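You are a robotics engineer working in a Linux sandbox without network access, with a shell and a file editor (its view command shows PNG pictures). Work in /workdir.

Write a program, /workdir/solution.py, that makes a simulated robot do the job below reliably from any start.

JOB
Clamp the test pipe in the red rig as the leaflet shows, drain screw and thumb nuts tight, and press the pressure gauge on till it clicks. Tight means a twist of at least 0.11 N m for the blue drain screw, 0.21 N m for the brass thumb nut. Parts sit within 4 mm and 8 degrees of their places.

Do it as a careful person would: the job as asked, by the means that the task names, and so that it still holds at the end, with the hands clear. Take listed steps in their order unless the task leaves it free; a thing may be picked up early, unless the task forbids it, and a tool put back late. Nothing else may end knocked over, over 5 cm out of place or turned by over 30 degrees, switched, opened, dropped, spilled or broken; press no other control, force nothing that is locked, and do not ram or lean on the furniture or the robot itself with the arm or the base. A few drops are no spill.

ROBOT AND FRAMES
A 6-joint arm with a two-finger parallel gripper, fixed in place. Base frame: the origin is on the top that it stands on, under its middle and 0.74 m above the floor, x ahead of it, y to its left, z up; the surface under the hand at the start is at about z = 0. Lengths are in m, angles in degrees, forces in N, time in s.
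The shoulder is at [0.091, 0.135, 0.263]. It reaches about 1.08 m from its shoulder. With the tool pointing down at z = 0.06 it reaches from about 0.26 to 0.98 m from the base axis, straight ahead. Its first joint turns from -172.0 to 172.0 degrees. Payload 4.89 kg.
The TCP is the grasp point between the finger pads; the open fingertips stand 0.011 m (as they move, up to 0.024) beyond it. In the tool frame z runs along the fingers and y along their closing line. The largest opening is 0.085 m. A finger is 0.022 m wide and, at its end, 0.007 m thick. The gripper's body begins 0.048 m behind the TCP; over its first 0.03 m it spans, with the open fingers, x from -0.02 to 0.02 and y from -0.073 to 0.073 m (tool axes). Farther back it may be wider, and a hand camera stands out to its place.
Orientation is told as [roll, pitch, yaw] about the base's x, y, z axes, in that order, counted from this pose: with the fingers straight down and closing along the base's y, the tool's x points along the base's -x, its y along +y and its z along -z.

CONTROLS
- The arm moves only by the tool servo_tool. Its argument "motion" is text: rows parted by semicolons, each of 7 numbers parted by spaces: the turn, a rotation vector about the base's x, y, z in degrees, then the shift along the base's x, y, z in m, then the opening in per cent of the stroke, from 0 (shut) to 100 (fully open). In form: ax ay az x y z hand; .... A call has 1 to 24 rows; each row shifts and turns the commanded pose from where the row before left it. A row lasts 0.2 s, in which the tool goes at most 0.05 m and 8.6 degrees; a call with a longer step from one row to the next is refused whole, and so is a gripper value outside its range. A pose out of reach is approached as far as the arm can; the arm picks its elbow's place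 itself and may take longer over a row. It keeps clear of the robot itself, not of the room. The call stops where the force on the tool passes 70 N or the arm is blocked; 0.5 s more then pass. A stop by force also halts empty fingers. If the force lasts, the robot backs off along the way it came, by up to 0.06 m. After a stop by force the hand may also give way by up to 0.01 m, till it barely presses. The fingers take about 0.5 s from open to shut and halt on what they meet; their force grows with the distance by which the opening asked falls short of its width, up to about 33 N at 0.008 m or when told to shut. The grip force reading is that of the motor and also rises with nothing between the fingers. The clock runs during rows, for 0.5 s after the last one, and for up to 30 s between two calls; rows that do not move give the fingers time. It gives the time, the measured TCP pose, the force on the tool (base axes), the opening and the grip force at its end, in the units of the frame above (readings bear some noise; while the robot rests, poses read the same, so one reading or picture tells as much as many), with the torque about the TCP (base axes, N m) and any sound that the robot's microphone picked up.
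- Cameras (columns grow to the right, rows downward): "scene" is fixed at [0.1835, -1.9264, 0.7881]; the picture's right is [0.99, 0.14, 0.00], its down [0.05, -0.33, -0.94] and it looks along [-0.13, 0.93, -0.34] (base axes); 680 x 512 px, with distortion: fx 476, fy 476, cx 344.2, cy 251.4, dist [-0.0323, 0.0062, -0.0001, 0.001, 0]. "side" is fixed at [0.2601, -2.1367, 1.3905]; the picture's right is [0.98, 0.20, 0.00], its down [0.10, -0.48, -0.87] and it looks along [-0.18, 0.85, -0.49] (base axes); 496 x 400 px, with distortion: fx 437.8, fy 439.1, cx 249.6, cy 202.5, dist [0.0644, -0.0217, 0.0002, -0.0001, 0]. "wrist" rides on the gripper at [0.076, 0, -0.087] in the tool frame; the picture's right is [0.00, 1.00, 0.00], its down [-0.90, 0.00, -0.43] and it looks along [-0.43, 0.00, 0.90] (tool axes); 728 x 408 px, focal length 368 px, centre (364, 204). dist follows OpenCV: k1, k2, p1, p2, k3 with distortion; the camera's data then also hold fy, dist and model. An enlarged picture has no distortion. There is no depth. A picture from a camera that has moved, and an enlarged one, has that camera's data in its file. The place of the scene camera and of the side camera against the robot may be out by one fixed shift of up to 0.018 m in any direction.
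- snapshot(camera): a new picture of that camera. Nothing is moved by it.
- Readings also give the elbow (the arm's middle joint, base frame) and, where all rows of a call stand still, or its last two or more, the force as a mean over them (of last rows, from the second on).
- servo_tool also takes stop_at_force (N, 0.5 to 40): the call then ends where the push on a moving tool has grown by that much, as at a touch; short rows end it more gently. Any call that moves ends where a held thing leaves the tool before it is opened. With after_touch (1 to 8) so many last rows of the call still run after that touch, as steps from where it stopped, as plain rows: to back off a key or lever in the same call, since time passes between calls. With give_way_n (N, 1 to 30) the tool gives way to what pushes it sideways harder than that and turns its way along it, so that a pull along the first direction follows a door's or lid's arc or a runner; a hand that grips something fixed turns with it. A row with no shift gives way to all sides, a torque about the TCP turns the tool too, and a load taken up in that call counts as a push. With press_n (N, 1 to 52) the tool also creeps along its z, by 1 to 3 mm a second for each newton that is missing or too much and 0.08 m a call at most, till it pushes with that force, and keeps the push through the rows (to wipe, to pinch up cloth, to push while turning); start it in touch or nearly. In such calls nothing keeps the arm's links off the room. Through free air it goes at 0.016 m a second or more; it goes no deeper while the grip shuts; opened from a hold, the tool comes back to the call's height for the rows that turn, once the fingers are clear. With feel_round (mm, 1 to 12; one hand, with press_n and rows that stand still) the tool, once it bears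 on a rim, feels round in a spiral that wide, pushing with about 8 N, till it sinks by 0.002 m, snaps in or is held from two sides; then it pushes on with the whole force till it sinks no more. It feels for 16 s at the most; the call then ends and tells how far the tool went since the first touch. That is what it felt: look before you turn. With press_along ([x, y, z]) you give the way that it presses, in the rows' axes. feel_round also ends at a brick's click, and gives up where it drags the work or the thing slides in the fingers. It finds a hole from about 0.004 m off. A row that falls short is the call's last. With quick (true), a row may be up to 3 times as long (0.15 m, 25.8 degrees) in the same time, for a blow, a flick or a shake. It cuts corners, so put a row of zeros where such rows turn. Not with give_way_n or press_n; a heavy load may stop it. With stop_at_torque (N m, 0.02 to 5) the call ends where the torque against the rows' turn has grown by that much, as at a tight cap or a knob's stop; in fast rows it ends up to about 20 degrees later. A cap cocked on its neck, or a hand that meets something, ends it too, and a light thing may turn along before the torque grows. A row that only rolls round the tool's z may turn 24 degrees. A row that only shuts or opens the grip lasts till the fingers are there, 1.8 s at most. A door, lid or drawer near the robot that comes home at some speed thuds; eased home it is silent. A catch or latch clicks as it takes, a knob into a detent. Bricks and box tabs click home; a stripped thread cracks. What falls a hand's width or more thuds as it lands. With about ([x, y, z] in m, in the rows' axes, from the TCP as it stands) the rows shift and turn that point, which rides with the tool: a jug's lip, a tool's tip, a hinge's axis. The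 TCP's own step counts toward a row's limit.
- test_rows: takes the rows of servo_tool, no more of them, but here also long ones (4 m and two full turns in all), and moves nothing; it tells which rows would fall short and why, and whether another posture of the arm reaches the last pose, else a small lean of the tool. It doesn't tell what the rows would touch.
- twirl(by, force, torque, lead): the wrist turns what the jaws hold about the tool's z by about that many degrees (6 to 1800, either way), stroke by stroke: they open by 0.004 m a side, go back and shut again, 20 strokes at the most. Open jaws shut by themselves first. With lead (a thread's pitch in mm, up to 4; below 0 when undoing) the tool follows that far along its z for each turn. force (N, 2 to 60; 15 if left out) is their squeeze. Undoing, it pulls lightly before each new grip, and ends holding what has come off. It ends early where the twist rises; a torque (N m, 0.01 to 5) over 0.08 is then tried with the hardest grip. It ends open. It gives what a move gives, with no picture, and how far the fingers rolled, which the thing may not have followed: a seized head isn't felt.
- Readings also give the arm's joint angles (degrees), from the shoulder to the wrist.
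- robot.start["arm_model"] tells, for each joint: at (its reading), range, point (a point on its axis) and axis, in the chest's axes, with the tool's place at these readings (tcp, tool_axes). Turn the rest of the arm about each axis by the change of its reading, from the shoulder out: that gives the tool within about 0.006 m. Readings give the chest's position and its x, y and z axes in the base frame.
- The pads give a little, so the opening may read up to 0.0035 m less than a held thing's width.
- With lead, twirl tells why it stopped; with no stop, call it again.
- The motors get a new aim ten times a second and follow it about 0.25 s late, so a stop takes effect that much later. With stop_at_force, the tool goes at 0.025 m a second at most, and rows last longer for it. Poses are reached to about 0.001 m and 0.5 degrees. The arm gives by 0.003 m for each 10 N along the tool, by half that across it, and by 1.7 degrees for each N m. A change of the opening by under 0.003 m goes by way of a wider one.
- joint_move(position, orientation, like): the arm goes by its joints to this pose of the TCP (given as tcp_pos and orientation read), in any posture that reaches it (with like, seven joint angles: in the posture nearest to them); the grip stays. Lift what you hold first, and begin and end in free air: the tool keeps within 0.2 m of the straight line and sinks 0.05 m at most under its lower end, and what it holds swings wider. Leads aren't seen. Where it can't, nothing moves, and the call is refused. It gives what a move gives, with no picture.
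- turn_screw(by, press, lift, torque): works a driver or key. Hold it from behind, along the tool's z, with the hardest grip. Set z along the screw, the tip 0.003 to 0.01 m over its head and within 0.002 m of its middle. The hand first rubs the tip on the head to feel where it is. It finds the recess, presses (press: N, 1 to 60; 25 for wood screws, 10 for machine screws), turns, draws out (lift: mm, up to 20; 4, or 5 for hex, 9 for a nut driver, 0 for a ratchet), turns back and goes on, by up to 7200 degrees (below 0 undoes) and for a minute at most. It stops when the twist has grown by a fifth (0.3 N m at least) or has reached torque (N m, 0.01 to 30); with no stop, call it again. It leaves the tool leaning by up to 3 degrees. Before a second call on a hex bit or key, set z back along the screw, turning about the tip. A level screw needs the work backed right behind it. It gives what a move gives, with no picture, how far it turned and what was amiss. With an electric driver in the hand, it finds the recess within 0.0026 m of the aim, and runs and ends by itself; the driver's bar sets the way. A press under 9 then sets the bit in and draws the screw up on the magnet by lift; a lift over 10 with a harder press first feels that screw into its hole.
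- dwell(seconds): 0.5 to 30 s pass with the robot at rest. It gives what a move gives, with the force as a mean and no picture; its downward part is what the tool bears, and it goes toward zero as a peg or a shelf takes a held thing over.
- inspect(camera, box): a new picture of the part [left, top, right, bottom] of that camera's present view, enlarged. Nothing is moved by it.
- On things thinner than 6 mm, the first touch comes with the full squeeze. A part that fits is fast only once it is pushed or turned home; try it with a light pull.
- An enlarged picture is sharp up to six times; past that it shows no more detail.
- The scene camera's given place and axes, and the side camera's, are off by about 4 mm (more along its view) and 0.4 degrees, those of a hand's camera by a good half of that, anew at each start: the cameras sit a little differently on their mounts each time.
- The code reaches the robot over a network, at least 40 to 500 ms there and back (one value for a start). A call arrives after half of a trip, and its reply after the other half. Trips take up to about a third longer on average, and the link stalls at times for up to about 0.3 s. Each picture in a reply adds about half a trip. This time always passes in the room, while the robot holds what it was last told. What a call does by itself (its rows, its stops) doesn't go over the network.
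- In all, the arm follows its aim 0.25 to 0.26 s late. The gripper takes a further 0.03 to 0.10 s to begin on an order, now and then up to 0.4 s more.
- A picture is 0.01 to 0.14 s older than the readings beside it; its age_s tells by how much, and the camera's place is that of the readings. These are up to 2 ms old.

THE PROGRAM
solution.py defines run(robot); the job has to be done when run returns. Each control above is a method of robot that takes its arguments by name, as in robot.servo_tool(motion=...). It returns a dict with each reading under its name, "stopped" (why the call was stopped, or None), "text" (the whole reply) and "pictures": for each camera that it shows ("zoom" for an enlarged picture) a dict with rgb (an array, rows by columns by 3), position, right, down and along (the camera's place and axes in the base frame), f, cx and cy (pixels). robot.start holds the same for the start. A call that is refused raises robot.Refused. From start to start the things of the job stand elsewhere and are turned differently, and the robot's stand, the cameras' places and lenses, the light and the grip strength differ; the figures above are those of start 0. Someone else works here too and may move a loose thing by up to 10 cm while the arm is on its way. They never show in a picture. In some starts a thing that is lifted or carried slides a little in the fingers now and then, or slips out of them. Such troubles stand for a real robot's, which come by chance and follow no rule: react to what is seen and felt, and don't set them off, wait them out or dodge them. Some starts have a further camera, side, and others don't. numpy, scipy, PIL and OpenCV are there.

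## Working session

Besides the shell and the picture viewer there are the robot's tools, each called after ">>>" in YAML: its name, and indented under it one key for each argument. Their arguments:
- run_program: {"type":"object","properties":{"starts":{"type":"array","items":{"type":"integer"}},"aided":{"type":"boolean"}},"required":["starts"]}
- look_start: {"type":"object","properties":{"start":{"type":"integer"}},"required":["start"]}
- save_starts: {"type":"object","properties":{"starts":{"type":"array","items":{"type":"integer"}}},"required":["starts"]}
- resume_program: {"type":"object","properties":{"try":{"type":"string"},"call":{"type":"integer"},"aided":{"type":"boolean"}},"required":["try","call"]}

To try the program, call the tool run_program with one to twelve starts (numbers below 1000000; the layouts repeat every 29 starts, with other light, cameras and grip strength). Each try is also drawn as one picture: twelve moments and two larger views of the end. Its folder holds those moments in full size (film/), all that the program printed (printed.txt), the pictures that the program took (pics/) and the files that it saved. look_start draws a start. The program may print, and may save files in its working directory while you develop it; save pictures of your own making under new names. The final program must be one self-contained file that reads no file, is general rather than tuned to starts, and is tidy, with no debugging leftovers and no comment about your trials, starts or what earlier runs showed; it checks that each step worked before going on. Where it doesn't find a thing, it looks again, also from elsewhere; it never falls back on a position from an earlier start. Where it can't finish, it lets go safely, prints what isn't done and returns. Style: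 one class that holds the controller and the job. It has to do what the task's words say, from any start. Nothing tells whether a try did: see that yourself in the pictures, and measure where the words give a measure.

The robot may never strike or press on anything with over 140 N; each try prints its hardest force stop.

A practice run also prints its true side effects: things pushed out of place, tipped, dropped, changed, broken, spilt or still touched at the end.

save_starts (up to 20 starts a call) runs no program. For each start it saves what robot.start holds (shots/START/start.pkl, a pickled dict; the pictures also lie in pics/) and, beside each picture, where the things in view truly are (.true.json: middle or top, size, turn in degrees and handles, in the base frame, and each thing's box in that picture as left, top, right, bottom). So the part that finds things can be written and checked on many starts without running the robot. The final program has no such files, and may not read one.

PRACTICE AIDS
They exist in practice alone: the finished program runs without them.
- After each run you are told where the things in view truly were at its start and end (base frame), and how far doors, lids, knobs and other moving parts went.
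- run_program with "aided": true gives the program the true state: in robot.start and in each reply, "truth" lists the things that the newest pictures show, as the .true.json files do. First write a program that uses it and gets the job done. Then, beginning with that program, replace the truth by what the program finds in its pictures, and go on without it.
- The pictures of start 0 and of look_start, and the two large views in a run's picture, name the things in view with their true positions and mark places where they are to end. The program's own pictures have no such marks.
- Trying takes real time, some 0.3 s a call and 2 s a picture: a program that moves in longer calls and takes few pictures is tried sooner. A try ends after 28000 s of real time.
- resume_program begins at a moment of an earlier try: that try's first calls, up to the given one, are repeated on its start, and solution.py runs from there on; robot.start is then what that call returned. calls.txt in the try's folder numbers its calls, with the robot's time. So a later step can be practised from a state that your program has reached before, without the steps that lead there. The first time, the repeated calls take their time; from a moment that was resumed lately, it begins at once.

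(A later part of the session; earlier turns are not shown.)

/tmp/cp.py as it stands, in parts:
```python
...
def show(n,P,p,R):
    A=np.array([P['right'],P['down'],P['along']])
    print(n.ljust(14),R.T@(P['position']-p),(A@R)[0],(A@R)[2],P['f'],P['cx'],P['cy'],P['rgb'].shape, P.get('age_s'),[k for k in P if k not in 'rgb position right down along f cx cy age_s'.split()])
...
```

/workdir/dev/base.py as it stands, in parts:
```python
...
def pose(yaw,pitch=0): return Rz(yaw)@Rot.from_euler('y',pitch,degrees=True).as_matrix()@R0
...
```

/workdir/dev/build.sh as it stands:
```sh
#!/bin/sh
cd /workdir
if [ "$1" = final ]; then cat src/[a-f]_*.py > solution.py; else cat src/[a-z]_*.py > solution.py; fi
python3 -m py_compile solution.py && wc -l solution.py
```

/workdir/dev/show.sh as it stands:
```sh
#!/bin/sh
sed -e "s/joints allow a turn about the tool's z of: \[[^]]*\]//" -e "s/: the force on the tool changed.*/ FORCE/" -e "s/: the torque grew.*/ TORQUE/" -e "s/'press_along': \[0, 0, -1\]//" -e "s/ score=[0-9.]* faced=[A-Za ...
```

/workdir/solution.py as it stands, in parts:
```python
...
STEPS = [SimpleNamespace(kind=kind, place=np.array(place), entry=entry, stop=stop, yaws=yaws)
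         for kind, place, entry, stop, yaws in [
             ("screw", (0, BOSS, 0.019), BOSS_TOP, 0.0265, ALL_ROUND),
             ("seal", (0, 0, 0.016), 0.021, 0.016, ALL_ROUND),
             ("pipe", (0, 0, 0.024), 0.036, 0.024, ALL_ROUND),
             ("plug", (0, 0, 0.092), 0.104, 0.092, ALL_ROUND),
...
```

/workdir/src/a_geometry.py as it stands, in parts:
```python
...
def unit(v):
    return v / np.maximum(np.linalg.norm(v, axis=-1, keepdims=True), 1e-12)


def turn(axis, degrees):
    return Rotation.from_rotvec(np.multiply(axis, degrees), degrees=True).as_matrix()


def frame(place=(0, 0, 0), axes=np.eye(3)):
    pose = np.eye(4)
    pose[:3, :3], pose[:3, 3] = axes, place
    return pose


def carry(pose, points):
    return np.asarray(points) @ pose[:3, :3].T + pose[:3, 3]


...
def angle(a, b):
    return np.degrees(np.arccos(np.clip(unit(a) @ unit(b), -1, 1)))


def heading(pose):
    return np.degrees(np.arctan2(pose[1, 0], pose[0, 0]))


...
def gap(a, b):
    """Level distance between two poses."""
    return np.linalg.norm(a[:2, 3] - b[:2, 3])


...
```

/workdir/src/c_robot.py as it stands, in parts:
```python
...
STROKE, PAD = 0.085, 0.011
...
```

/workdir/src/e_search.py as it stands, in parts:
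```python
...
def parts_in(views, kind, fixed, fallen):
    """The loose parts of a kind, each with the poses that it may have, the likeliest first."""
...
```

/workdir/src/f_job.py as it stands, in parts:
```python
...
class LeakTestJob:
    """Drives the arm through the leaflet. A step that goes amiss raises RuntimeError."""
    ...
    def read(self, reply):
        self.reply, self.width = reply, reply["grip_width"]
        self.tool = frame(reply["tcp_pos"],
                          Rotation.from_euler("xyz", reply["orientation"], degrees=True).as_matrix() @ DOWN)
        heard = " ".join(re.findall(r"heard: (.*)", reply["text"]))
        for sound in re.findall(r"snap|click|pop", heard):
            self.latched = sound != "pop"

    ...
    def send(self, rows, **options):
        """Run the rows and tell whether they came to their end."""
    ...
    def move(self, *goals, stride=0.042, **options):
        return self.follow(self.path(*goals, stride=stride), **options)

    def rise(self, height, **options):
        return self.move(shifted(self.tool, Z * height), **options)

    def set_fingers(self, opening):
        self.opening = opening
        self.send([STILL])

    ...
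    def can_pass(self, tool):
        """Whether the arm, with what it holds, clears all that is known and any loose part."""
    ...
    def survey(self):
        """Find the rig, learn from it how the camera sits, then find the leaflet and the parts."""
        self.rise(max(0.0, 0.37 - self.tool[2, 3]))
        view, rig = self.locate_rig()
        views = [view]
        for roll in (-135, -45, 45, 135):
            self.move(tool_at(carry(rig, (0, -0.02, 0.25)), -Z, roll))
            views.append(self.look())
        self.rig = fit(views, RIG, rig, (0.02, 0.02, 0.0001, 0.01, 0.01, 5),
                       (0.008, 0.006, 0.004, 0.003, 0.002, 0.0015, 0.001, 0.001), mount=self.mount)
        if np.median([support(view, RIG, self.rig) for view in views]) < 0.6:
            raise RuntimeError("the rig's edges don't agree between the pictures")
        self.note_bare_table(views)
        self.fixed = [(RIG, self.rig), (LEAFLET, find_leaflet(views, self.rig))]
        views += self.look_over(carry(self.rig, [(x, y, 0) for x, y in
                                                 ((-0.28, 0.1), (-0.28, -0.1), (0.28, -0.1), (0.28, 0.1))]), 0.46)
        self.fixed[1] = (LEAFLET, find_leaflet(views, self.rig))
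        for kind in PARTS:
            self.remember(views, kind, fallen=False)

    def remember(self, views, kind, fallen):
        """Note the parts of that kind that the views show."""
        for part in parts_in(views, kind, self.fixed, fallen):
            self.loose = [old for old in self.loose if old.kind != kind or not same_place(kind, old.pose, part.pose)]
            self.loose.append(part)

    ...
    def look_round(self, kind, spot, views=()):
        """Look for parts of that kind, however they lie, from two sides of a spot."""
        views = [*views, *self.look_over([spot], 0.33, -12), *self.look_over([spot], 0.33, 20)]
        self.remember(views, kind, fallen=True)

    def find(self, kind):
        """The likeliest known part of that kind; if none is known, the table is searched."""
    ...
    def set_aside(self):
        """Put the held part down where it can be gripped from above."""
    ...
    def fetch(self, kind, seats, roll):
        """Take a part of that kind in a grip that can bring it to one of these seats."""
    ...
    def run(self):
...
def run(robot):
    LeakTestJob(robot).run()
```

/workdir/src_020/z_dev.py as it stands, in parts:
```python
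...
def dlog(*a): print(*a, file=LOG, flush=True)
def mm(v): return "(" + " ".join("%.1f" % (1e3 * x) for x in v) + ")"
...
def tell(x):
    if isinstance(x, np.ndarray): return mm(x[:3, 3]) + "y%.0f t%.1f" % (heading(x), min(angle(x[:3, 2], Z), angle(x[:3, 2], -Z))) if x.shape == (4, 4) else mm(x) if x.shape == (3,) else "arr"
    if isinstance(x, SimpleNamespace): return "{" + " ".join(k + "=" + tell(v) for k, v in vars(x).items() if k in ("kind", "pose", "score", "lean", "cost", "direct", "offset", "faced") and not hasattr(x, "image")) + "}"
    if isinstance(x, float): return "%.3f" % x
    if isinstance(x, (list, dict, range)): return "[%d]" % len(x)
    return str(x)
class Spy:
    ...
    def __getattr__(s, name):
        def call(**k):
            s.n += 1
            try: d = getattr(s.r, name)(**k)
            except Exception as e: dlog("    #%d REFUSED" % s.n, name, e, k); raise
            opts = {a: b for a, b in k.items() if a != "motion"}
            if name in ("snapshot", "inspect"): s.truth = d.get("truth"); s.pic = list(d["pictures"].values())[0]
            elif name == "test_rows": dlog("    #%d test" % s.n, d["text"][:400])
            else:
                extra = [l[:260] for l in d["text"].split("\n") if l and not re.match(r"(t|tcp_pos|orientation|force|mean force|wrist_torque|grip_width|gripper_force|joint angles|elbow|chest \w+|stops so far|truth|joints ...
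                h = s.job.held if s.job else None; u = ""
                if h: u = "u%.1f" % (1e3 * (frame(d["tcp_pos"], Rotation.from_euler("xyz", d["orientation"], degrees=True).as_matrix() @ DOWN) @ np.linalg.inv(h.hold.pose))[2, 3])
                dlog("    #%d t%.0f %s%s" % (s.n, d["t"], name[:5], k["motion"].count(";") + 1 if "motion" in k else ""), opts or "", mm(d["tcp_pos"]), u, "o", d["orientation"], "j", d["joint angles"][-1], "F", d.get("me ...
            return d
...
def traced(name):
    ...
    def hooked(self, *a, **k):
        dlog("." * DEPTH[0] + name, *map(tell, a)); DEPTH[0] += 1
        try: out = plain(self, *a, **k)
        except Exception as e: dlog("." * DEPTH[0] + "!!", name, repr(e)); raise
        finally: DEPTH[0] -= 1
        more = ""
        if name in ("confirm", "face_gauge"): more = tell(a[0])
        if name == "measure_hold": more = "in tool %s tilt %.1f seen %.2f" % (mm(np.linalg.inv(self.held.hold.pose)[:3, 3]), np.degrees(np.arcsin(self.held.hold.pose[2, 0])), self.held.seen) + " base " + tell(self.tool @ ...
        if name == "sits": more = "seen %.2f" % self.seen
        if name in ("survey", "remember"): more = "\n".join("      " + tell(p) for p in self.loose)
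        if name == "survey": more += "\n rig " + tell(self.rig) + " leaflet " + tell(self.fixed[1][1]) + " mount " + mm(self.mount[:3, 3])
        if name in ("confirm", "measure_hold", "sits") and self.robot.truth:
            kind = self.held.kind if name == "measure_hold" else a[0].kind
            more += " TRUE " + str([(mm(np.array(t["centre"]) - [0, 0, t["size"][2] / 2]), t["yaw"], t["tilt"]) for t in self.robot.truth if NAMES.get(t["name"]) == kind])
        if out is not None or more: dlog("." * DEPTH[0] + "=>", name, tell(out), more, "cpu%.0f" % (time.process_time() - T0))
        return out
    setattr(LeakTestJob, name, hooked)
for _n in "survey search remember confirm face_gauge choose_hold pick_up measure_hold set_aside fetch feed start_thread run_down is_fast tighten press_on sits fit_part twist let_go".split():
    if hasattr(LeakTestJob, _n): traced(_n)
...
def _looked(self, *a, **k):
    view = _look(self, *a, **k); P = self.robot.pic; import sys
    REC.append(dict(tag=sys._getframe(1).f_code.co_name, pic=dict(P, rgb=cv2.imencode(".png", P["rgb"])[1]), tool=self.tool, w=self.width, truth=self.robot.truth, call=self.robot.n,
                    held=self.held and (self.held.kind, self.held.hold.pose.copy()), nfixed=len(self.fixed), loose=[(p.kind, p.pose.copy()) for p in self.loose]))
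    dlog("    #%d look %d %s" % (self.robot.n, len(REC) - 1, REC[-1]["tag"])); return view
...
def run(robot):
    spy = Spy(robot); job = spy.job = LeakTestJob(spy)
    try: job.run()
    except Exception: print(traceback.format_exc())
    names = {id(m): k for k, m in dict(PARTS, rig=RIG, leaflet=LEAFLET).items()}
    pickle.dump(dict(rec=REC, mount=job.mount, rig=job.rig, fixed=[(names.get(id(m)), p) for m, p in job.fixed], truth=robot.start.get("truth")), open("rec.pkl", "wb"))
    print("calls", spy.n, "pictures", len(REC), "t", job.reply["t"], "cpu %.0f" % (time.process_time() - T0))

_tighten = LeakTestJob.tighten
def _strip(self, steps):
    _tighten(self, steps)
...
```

```bash
cd /workdir; python3 - <<'E'
def sub(f,a,b,n=1):
    s=open(f).read(); assert s.count(a)>=1,(f,a); open(f,'w').write(s.replace(a,b) if n==0 else s.replace(a,b,n))
f='src/f_job.py'
sub(f,'''        for part in parts_in(views, kind, self.fixed, fallen):
''','''        for part in parts_in(views, kind, self.fixed, fallen)[:sum(step.kind == kind for step in STEPS)]:
''')
sub(f,'''            self.remember(views, kind, fallen=False)
''','''            self.remember(views, kind, fallen=False)
        for tall in ("pipe", "gauge"):
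            self.find(tall)
''')
f='src/z_dev.py'
s=open(f).read(); s=s[:s.index('\n_tighten = ')]
s=s.replace('"lean", "cost", "direct", "offset", "faced")','"lean", "cost", "offset", "faced", "width")')
s=s.replace('''"y%.0f t%.1f" % (heading(x), min(angle(x[:3, 2], Z), angle(x[:3, 2], -Z)))''','''"y%.0f t%.1f" % (heading(x), angle(x[:3, 2], Z))''')
s=s.replace('''elif name == "test_rows": dlog("    #%d test" % s.n, d["text"][:400])''','''elif name == "test_rows":
                if "would fall short" in d or s.n < 12: dlog("    #%d test" % s.n, d["text"][:300].replace("\\n", " "))''')
s=s.replace('''tilt %.1f seen %.2f" % (mm(np.linalg.inv(self.held.hold.pose)[:3, 3]), np.degrees(np.arcsin(self.held.hold.pose[2, 0])), self.held.seen)''','''tilt %.1f was %s" % (mm(np.linalg.inv(self.held.hold.pose)[:3, 3]), np.degrees(np.arcsin(self.held.hold.pose[2, 0])), mm(np.linalg.inv(REC[-1]["held"][1])[:3, 3]))''')
s=s.replace('''        if name == "sits": more = "seen %.2f" % self.seen\n''','''        if name == "choose_hold": more = "direct" if out.seat is not None else "aside"\n        if name == "sits" and out is None: more = "NONE"\n''')
s=s.replace('''if name in ("survey", "remember"): more = "\\n".join("      " + tell(p) for p in self.loose)''','''if name == "survey": more = "\\n".join("      " + tell(p) for p in self.loose)\n        if name == "look_round": more = " ".join(tell(p) + str([round(angle(q[:3, 2], Z)) for q in p.poses]) for p in self.loose if p.kind == a[0])''')
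s=s.replace('''("confirm", "measure_hold", "sits") and''','''("confirm", "measure_hold", "sits", "look_round") and''')
s=s.replace('''else a[0].kind\n''','''else a[0] if name == "look_round" else a[0].kind\n''')
s=s.replace('''[(mm(np.array(t["centre"]) - [0, 0, t["size"][2] / 2]), t["yaw"], t["tilt"])''','''[(mm(np.array(t["centre"]) - [0, 0, t["size"][2] / 2 * (t["tilt"] < 30)]), t["yaw"], t["tilt"])''')
s=s.replace('"survey search remember confirm','"survey look_round back_off confirm')
s=s.replace('''    try: job.run()\n''','''    try: (drop_test if MODE == "drop" else LeakTestJob.run)(job)\n''')
s=s.replace('''loose=[(p.kind, p.pose.copy()) for p in self.loose]))''','''loose=[(p.kind, p.pose.copy()) for p in self.loose], kind=getattr(self, "dev_kind", None)))''')
s+='''
MODE = "drop"
RNG = np.random.default_rng()
def let_fall(self):
    kind = self.held.kind; dlog("DROP", kind)
    self.rise(0.09)
    to = unit((self.rig[:3, 3] - self.tool[:3, 3]) * (1, 1, 0))
    tip = RNG.uniform(5, 40) if kind not in ("seal", "nut") else RNG.uniform(25, 60)
    for _ in range(30):
        goal = frame(self.tool[:3, 3] + Z * RNG.uniform(0, 0.07) + to * RNG.uniform(-0.02, 0.03), turn(turn(Z, RNG.uniform(0, 360)) @ X, tip) @ self.tool[:3, :3])
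        if self.can_pass(goal): self.move(goal); break
    self.held = None; self.opening = min(self.width + 0.02, STROKE)
    self.send([np.r_[0, 0, 0, to * 0.015]] * 2); self.last_seen[kind] = self.tool[:3, 3]
def drop_test(self):
    self.survey()
    for kind in RNG.permutation(["screw", "seal", "pipe", "plug", "nut", "gauge"]):
        kind = self.dev_kind = str(kind); step = [s for s in STEPS if s.kind == kind][0]
        seats = [frame(carry(self.rig, step.place), self.rig[:3, :3] @ turn(Z, yaw)) for yaw in step.yaws]
        dlog("CASE", kind)
        try:
            others = sorted([p for p in self.loose if p.kind == kind], key=lambda p: -p.score)
            self.fetch(kind, seats, 0); let_fall(self)
            keep = [p for p in self.loose if p.kind == kind]; self.loose = [p for p in self.loose if p.kind != kind]
            self.look_round(kind, self.last_seen[kind])
            for p in self.loose:
                if any(p.kind == kind and gap(p.pose, q.pose) < 0.01 for q in keep): p.score = 0.01
            self.fetch(kind, seats, 0); dlog("RECOVERED", kind); self.set_aside()
        except RuntimeError as e:
            dlog("FAILED", kind, e); print("FAILED", kind, e)
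            self.held = None; self.set_fingers(STROKE); self.rise(0.05)
'''
open(f,'w').write(s)
E
dev/build.sh
```

```text
1524 solution.py
```

>>> run_program:
  starts: [0,3,7,9,10,13]
  aided: true

```text
start 0: the program ran to its end; ended at 866 s after 669 calls; force stops 0; side effects: none; picture: runs/021_start0/film.png
truly, at the start (base frame, m): black seal middle [0.482, -0.085, 0.01], turned 178.0 degrees; test pipe middle [0.278, -0.362, 0.04], turned 131.0 degrees; orange plug middle [0.398, -0.292, 0.026], turned -21.0 degrees; clamp bar middle [0.635, -0.387, 0.013], turned 168.0 degrees; black washer middle [0.485, -0.25, 0.004], turned -61.0 degrees; black washer middle [0.502, -0.174, 0.004], turned -147.0 degrees; blue drain screw middle [0.229, -0.3, 0.017], turned -132.0 degrees; brass thumb nut middle [0.768, -0.567, 0.008], turned -175.0 degrees; brass thumb nut middle [0.529, -0.561, 0.008], turned -74.0 degrees; pressure gauge middle [0.679, -0.514, 0.039], turned 79.0 degrees
truly, at the end (base frame, m): black seal middle [0.485, 0.065, 0.01], turned -159.0 degrees; test pipe middle [0.28, -0.571, 0.04], turned 160.0 degrees; orange plug middle [0.481, -0.031, 0.026], turned -57.0 degrees; clamp bar middle [0.636, -0.381, 0.013], turned 175.0 degrees; black washer middle [0.485, -0.25, 0.004], turned -61.0 degrees; blue drain screw middle [0.181, -0.491, 0.017], turned 9.0 degrees; brass thumb nut middle [0.768, -0.567, 0.008], turned -175.0 degrees; brass thumb nut middle [0.239, -0.391, 0.008], turned 117.0 degrees; pressure gauge middle [0.4, -0.631, 0.039], turned 110.0 degrees
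FAILED seal the seal has left the fingers
calls 669 pictures 89 t 865.5 cpu 116

start 3: the program ran to its end; ended at 1134 s after 895 calls; force stops 0; side effects: none; picture: runs/021_start3/film.png
truly, at the start (base frame, m): black seal middle [0.432, -0.194, 0.01], turned -109.0 degrees; test pipe middle [0.337, -0.229, 0.04], turned -156.0 degrees; orange plug middle [0.297, -0.398, 0.026], turned -106.0 degrees; clamp bar middle [0.431, -0.451, 0.006], turned 174.0 degrees; black washer middle [0.741, -0.209, 0.004], turned -132.0 degrees; black washer middle [0.799, -0.33, 0.004], turned -102.0 degrees; blue drain screw middle [0.215, -0.269, 0.017], turned 125.0 degrees; brass thumb nut middle [0.629, -0.232, 0.008], turned -2.0 degrees; brass thumb nut middle [0.855, -0.214, 0.008], turned 29.0 degrees; pressure gauge middle [0.728, -0.367, 0.039], turned -171.0 degrees; leaflet middle [0.501, -0.014, 0.133], turned 3.0 degrees
truly, at the end (base frame, m): black seal middle [0.042, -0.511, 0.01], turned -144.0 degrees; test pipe middle [0.319, -0.567, 0.04], turned -179.0 degrees; orange plug middle [0.18, -0.468, 0.026], turned -123.0 degrees; clamp bar middle [0.431, -0.451, 0.006], turned 174.0 degrees; black washer middle [0.741, -0.209, 0.004], turned -132.0 degrees; black washer middle [0.784, -0.303, 0.004], turned -104.0 degrees; blue drain screw middle [0.066, -0.344, 0.013], turned 117.0 degrees; brass thumb nut middle [0.629, -0.232, 0.008], turned -2.0 degrees; brass thumb nut middle [1.059, -0.311, 0.015], turned -136.0 degrees; pressure gauge middle [0.624, -0.536, 0.012], turned 33.0 degrees
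FAILED nut the hand has no room to grip the nut
FAILED gauge the gauge could not be gripped
FAILED screw there is no room to put the screw down
calls 895 pictures 93 t 1133.7 cpu 151

start 7: the program ran to its end; ended at 990 s after 1140 calls; force stops 0; side effects: none; picture: runs/021_start7/film.png
truly, at the start (base frame, m): black seal middle [0.2, -0.47, 0.01], turned -4.0 degrees; test pipe middle [0.296, -0.598, 0.04], turned 5.0 degrees; orange plug middle [0.375, -0.309, 0.026], turned -44.0 degrees; clamp bar middle [0.343, -0.106, 0.006], turned -171.0 degrees; black washer middle [0.612, -0.506, 0.004], turned -44.0 degrees; black washer middle [0.368, -0.667, 0.004], turned -159.0 degrees; blue drain screw middle [0.296, -0.287, 0.017], turned -98.0 degrees; brass thumb nut middle [0.621, -0.589, 0.008], turned -12.0 degrees; brass thumb nut middle [0.498, -0.624, 0.008], turned -103.0 degrees; pressure gauge middle [0.46, -0.575, 0.039], turned -164.0 degrees
truly, at the end (base frame, m): black seal middle [0.201, -0.391, 0.01], turned 41.0 degrees; test pipe middle [0.258, -0.71, 0.04], turned 0.0 degrees; orange plug middle [0.059, -0.432, 0.026], turned -99.0 degrees; clamp bar middle [0.343, -0.106, 0.006], turned -171.0 degrees; black washer middle [0.612, -0.506, 0.004], turned -44.0 degrees; black washer middle [0.368, -0.667, 0.004], turned -159.0 degrees; blue drain screw middle [0.021, -0.642, 0.017], turned 87.0 degrees; brass thumb nut middle [0.471, -0.7, 0.008], turned -94.0 degrees; brass thumb nut middle [0.157, -0.611, 0.008], turned -114.0 degrees; pressure gauge middle [0.231, -0.461, 0.012], turned -5.0 degrees; leaflet middle [0.626, -0.275, 0.133], turned -47.0 degrees
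FAILED gauge no gauge is to be found
FAILED screw the screw has left the fingers
calls 1140 pictures 93 t 989.8 cpu 399

start 9: the program ran to its end; ended at 550 s after 274 calls; force stops 0; side effects: leak pipe was dropped, not set down; leak nut was dropped, not set down; leak gauge was dropped, not set down; picture: runs/021_start9/film.png
truly, at the start (base frame, m): black seal middle [0.405, -0.154, 0.01], turned -23.0 degrees; test pipe middle [0.303, -0.27, 0.04], turned 140.0 degrees; orange plug middle [0.439, -0.302, 0.026], turned 141.0 degrees; clamp bar middle [0.65, -0.438, 0.006], turned 142.0 degrees; black washer middle [0.498, -0.346, 0.004], turned -66.0 degrees; black washer middle [0.662, -0.359, 0.004], turned 159.0 degrees; blue drain screw middle [0.392, 0.062, 0.017], turned -5.0 degrees; brass thumb nut middle [0.79, -0.251, 0.008], turned 9.0 degrees; brass thumb nut middle [0.864, -0.377, 0.008], turned 31.0 degrees; pressure gauge middle [0.612, -0.496, 0.039], turned -15.0 degrees; leaflet middle [0.726, 0.034, 0.133], turned -52.0 degrees
truly, at the end (base frame, m): black seal middle [0.354, 0.368, 0.01], turned 108.0 degrees; test pipe middle [0.321, -0.349, 0.04], turned 152.0 degrees; orange plug middle [0.44, -0.304, 0.026], turned 145.0 degrees; clamp bar middle [0.65, -0.438, 0.006], turned 142.0 degrees; black washer middle [0.498, -0.346, 0.004], turned -66.0 degrees; black washer middle [0.662, -0.359, 0.004], turned 159.0 degrees; blue drain screw middle [0.293, 0.28, 0.017], turned 174.0 degrees; brass thumb nut middle [1.151, -0.203, 0.015], turned -171.0 degrees; brass thumb nut middle [0.439, 0.229, 0.008], turned 81.0 degrees; pressure gauge middle [0.48, -0.51, 0.039], turned -60.0 degrees
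FAILED seal the seal has left the fingers
FAILED plug the plug has left the fingers
calls 274 pictures 50 t 549.8 cpu 67

start 10: the program ran to its end; ended at 1056 s after 621 calls; force stops 0; side effects: none; picture: runs/021_start10/film.png
truly, at the start (base frame, m): black seal middle [0.394, -0.237, 0.01], turned -68.0 degrees; test pipe middle [0.342, -0.056, 0.04], turned 41.0 degrees; orange plug middle [0.382, -0.127, 0.026], turned 140.0 degrees; clamp bar middle [0.473, -0.378, 0.006], turned 111.0 degrees; black washer middle [0.857, -0.507, 0.004], turned 111.0 degrees; black washer middle [0.495, -0.105, 0.004], turned 57.0 degrees; blue drain screw middle [0.561, -0.008, 0.017], turned -97.0 degrees; brass thumb nut middle [0.821, -0.251, 0.008], turned 71.0 degrees; brass thumb nut middle [0.865, -0.376, 0.008], turned -60.0 degrees; pressure gauge middle [0.738, -0.382, 0.039], turned -135.0 degrees
truly, at the end (base frame, m): black seal middle [0.322, -0.35, 0.01], turned -86.0 degrees; test pipe middle [0.4, -0.132, 0.024], turned 38.0 degrees; orange plug middle [0.481, 0.149, 0.026], turned 177.0 degrees; clamp bar middle [0.473, -0.378, 0.006], turned 111.0 degrees; black washer middle [0.857, -0.507, 0.004], turned 111.0 degrees; black washer middle [0.495, -0.105, 0.004], turned 57.0 degrees; blue drain screw middle [0.5, 0.289, 0.017], turned 30.0 degrees; brass thumb nut middle [0.833, -0.176, 0.015], turned 117.0 degrees; brass thumb nut middle [0.865, -0.376, 0.008], turned -60.0 degrees; pressure gauge middle [0.738, -0.382, 0.039], turned -135.0 degrees
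FAILED gauge the gauge could not be gripped
FAILED nut the hand has no room to grip the nut
FAILED pipe the pipe has left the fingers
calls 621 pictures 158 t 1056.4 cpu 169

start 13: the program ran to its end; ended at 634 s after 416 calls; force stops 0; side effects: none; picture: runs/021_start13/film.png
truly, at the start (base frame, m): black seal middle [0.443, -0.086, 0.01], turned -110.0 degrees; test pipe middle [0.313, -0.155, 0.04], turned 162.0 degrees; orange plug middle [0.566, -0.021, 0.026], turned -49.0 degrees; clamp bar middle [0.736, -0.334, 0.006], turned 51.0 degrees; black washer middle [0.911, -0.368, 0.004], turned 64.0 degrees; black washer middle [0.648, -0.406, 0.004], turned -56.0 degrees; blue drain screw middle [0.528, 0.04, 0.017], turned 11.0 degrees; brass thumb nut middle [0.716, -0.263, 0.008], turned -142.0 degrees; brass thumb nut middle [0.674, -0.082, 0.008], turned 96.0 degrees; pressure gauge middle [0.624, -0.335, 0.039], turned 145.0 degrees; leaflet middle [0.789, -0.002, 0.133], turned -46.0 degrees
truly, at the end (base frame, m): black seal middle [0.481, 0.15, 0.01], turned -68.0 degrees; test pipe middle [0.359, -0.31, 0.04], turned -37.0 degrees; orange plug middle [0.499, 0.29, 0.026], turned -56.0 degrees; clamp bar middle [0.736, -0.334, 0.006], turned 51.0 degrees; black washer middle [0.911, -0.368, 0.004], turned 64.0 degrees; black washer middle [0.648, -0.406, 0.004], turned -56.0 degrees; blue drain screw middle [0.4, -0.43, 0.017], turned -53.0 degrees; brass thumb nut middle [0.778, -0.327, 0.015], turned -172.0 degrees; brass thumb nut middle [0.359, 0.309, 0.008], turned 76.0 degrees; pressure gauge middle [0.54, -0.47, 0.039], turned 120.0 degrees
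FAILED gauge the gauge could not be gripped
calls 416 pictures 66 t 633.5 cpu 72
```

```bash
cd /workdir; cat > dev/brief.sh <<'E'
#!/bin/sh
/workdir/dev/show.sh "$1" | grep -E "^(CASE|DROP|RECOV|FAILED)|!!|=> (confirm|look_round|choose_hold|pick_up|measure_hold|face_gauge)|left the|test |heard" | sed -e 's/^\.*=> //' -e 's/ cpu[0-9]*//' -e 's/\.[0-9]\([ )]\)/\1/g' -e 's/ offset=0\(.000\)\?//' -e 's/choose_hold {([^)]*)y[-0-9]* t[.0-9]*/hold/' -e 's/servo.*heard/heard/' | cut -c1-${2:-170}
E
chmod +x dev/brief.sh; dev/brief.sh runs/021_start9/log.txt
```

```text
CASE gauge
face_gauge None {gauge (613 -497 0)y-14 t0.0}
hold width=0.024 lean=0.000 cost=0.268} direct
confirm True {gauge (612 -497 -0)y-13 t0.0} TRUE [((612 -496 0) -15 0)]
hold width=0.024 lean=0.000 cost=0.001} direct
pick_up True
DROP gauge
 #43 t97 heard: thud
look_round None {gauge (447 -477 10)y47 t90.0}[90 0] TRUE [((482 -524 12) -13 90)]
hold width=0.050 lean=38.001 cost=10.355} aside
confirm True {gauge (446 -477 10)y48 t90.0} TRUE [((482 -524 12) -13 90)]
hold width=0.050 lean=38.004 cost=10.335} aside
pick_up False
hold width=0.050 lean=52.004 cost=13.110} aside
look_round None {gauge (476 -563 10)y171 t90.0}[90 89] TRUE [((481 -524 12) -9 90)]
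confirm False {gauge (446 -477 10)y48 t90.0} TRUE [((481 -524 12) -9 90)]
hold width=0.050 lean=37.997 cost=10.693} aside
confirm True {gauge (475 -562 10)y171 t90.0} TRUE [((481 -524 12) -9 90)]
hold width=0.050 lean=37.997 cost=10.335} aside
pick_up True
measure_hold None in tool (25 -0 57) tilt -39 was (25 0 56) base (480 -510 94)y30 t1 TRUE [((480 -509 95) -150 0)]
face_gauge None {gauge (480 -510 0)y-150 t0.0}
hold width=0.024 lean=0.000 cost=0.204} direct
confirm True {gauge (478 -508 -0)y-149 t0.0} TRUE [((479 -508 0) -150 0)]
hold width=0.024 lean=0.000 cost=0.002} direct
pick_up True
RECOVERED gauge
measure_hold None in tool (0 -0 63) tilt -0 was (0 0 63) base (480 -510 95)y-60 t0 TRUE [((480 -509 94) -60 0)]
CASE nut
hold width=0.030 lean=0.000 cost=0.059} direct
confirm True {nut (790 -251 -0)y-1 t0.0} TRUE [((790 -251 0) 9 0) ((864 -377 0) 31 0)]
hold width=0.030 lean=0.000 cost=0.000} direct
pick_up True
DROP nut
 #115 t247 heard: thud
look_round None {nut (865 -377 0)y1 t0.0}[0 90 180] TRUE [((1151 -203 15) -171 90) ((864 -377 0) 31 0)]
hold width=0.030 lean=0.000 cost=0.000} direct
confirm True {nut (864 -378 -0)y1 t0.0} TRUE [((1151 -203 15) -171 90) ((864 -377 0) 31 0)]
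hold width=0.030 lean=0.000 cost=0.001} direct
pick_up True
RECOVERED nut
measure_hold None in tool (1 -0 28) tilt -0 was (1 0 28) base (441 227 93)y50 t0 TRUE [((1151 -203 15) -171 90) ((441 228 94) 80 2)]
CASE pipe
hold width=0.049 lean=0.000 cost=0.005} direct
confirm True {pipe (302 -271 0)y-2 t0.0} TRUE [((303 -270 0) 140 0)]
hold width=0.049 lean=0.000 cost=0.001} direct
pick_up True
DROP pipe
 #147 t312 heard: thud
look_round None {pipe (299 -262 0)y-6 t0.0}[0] TRUE [((299 -261 0) 152 0)]
hold width=0.049 lean=0.000 cost=0.002} direct
confirm True {pipe (299 -261 0)y-11 t0.0} TRUE [((299 -261 0) 152 0)]
hold width=0.049 lean=0.000 cost=0.012} direct
pick_up True
RECOVERED pipe
measure_hold None in tool (-0 -0 68) tilt 0 was (-1 0 69) base (320 -350 94)y-10 t0 TRUE [((320 -349 94) 152 0)]
CASE screw
hold width=0.025 lean=0.000 cost=0.004} direct
confirm True {screw (392 59 0)y-1 t0.0} TRUE [((392 62 0) -5 0)]
hold width=0.025 lean=0.000 cost=0.001} direct
pick_up True
DROP screw
 #178 t367 heard: thud
look_round None {screw (419 -0 11)y149 t90.0}[90 66] TRUE [((405 11 13) 54 92)]
hold width=0.025 lean=79.998 cost=31.036} aside
confirm True {screw (418 0 11)y143 t90.0} TRUE [((405 11 13) 54 92)]
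hold width=0.025 lean=79.992 cost=31.337} aside
pick_up True
measure_hold None in tool (-23 -0 21) tilt 80 was (-23 0 21) base (359 330 98)y-149 t66 TRUE [((346 323 107) 127 68)]
look_round None {screw (363 328 3)y-138 t66.0}[66 85 180] TRUE [((352 319 10) 128 65)]
hold width=0.025 lean=35.997 cost=6.037} aside
confirm True {screw (364 327 3)y-139 t66.0} TRUE [((352 319 10) 128 65)]
hold width=0.025 lean=35.992 cost=6.003} aside
pick_up True
measure_hold None in tool (-16 -0 39) tilt 35 was (-14 -0 37) base (339 329 93)y-150 t0 TRUE [((339 330 96) 111 1)]
hold width=0.025 lean=0.000 cost=0.001} direct
confirm True {screw (340 329 0)y-149 t0.0} TRUE [((340 330 0) 111 0)]
hold width=0.025 lean=0.000 cost=0.003} direct
pick_up True
RECOVERED screw
measure_hold None in tool (-1 -0 45) tilt -0 was (0 -0 42) base (340 329 92)y-150 t0 TRUE [((340 329 94) 110 0)]
CASE seal
hold width=0.041 lean=0.000 cost=0.006} direct
confirm True {seal (405 -155 0)y-0 t0.0} TRUE [((405 -154 0) -23 0)]
hold width=0.041 lean=0.000 cost=0.002} direct
pick_up True
DROP seal
 #245 t489 heard: thud
look_round None {seal (309 -50 19)y179 t180.0}[180 0] TRUE [((310 -49 10) 41 180)]
hold width=0.056 lean=119.997 cost=24.002} aside
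confirm True {seal (311 -50 19)y179 t180.0} TRUE [((310 -49 10) 41 180)]
hold width=0.056 lean=119.999 cost=24.001} aside
pick_up True
 #261 t523 heard: thud stopped in row 16: the held thing left the tool; the commanded pose is now the measured one
..!! set_aside RuntimeError(the seal has left the fingers)
.!! fetch RuntimeError(the seal has left the fingers)
FAILED seal the seal has left the fingers
CASE plug
hold width=0.018 lean=0.000 cost=0.006} direct
confirm True {plug (439 -302 0)y3 t0.0} TRUE [((439 -302 0) 141 0)]
hold width=0.018 lean=0.000 cost=0.005} direct
pick_up True
DROP plug
FAILED plug the plug has left the fingers
```

```bash
cd /workdir; ls; ls src dev; wc -l src/*; ls tries 2>/dev/null | tail -30
```

```text
__pycache__
data
dev
pics
runs
shots
solution.py
src
src_020
start0
view
dev:
base.py
brief.sh
build.sh
crops.py
data.py
lib.py
mk_hand.py
mont.py
show.sh
t1.py
t10.py
t11.py
t12.py
t13.py
t14.py
t15.py
t16.py
t2.py
t3.py
t4.py
t5.py
t6.py
t7.py
t8.py
t9.py
vis0.py

src:
a_geometry.py
b_models.py
c_robot.py
d_vision.py
e_search.py
f_job.py
z_dev.py
  144 src/a_geometry.py
   70 src/b_models.py
  177 src/c_robot.py
  203 src/d_vision.py
  178 src/e_search.py
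  651 src/f_job.py
  101 src/z_dev.py
 1524 total
```

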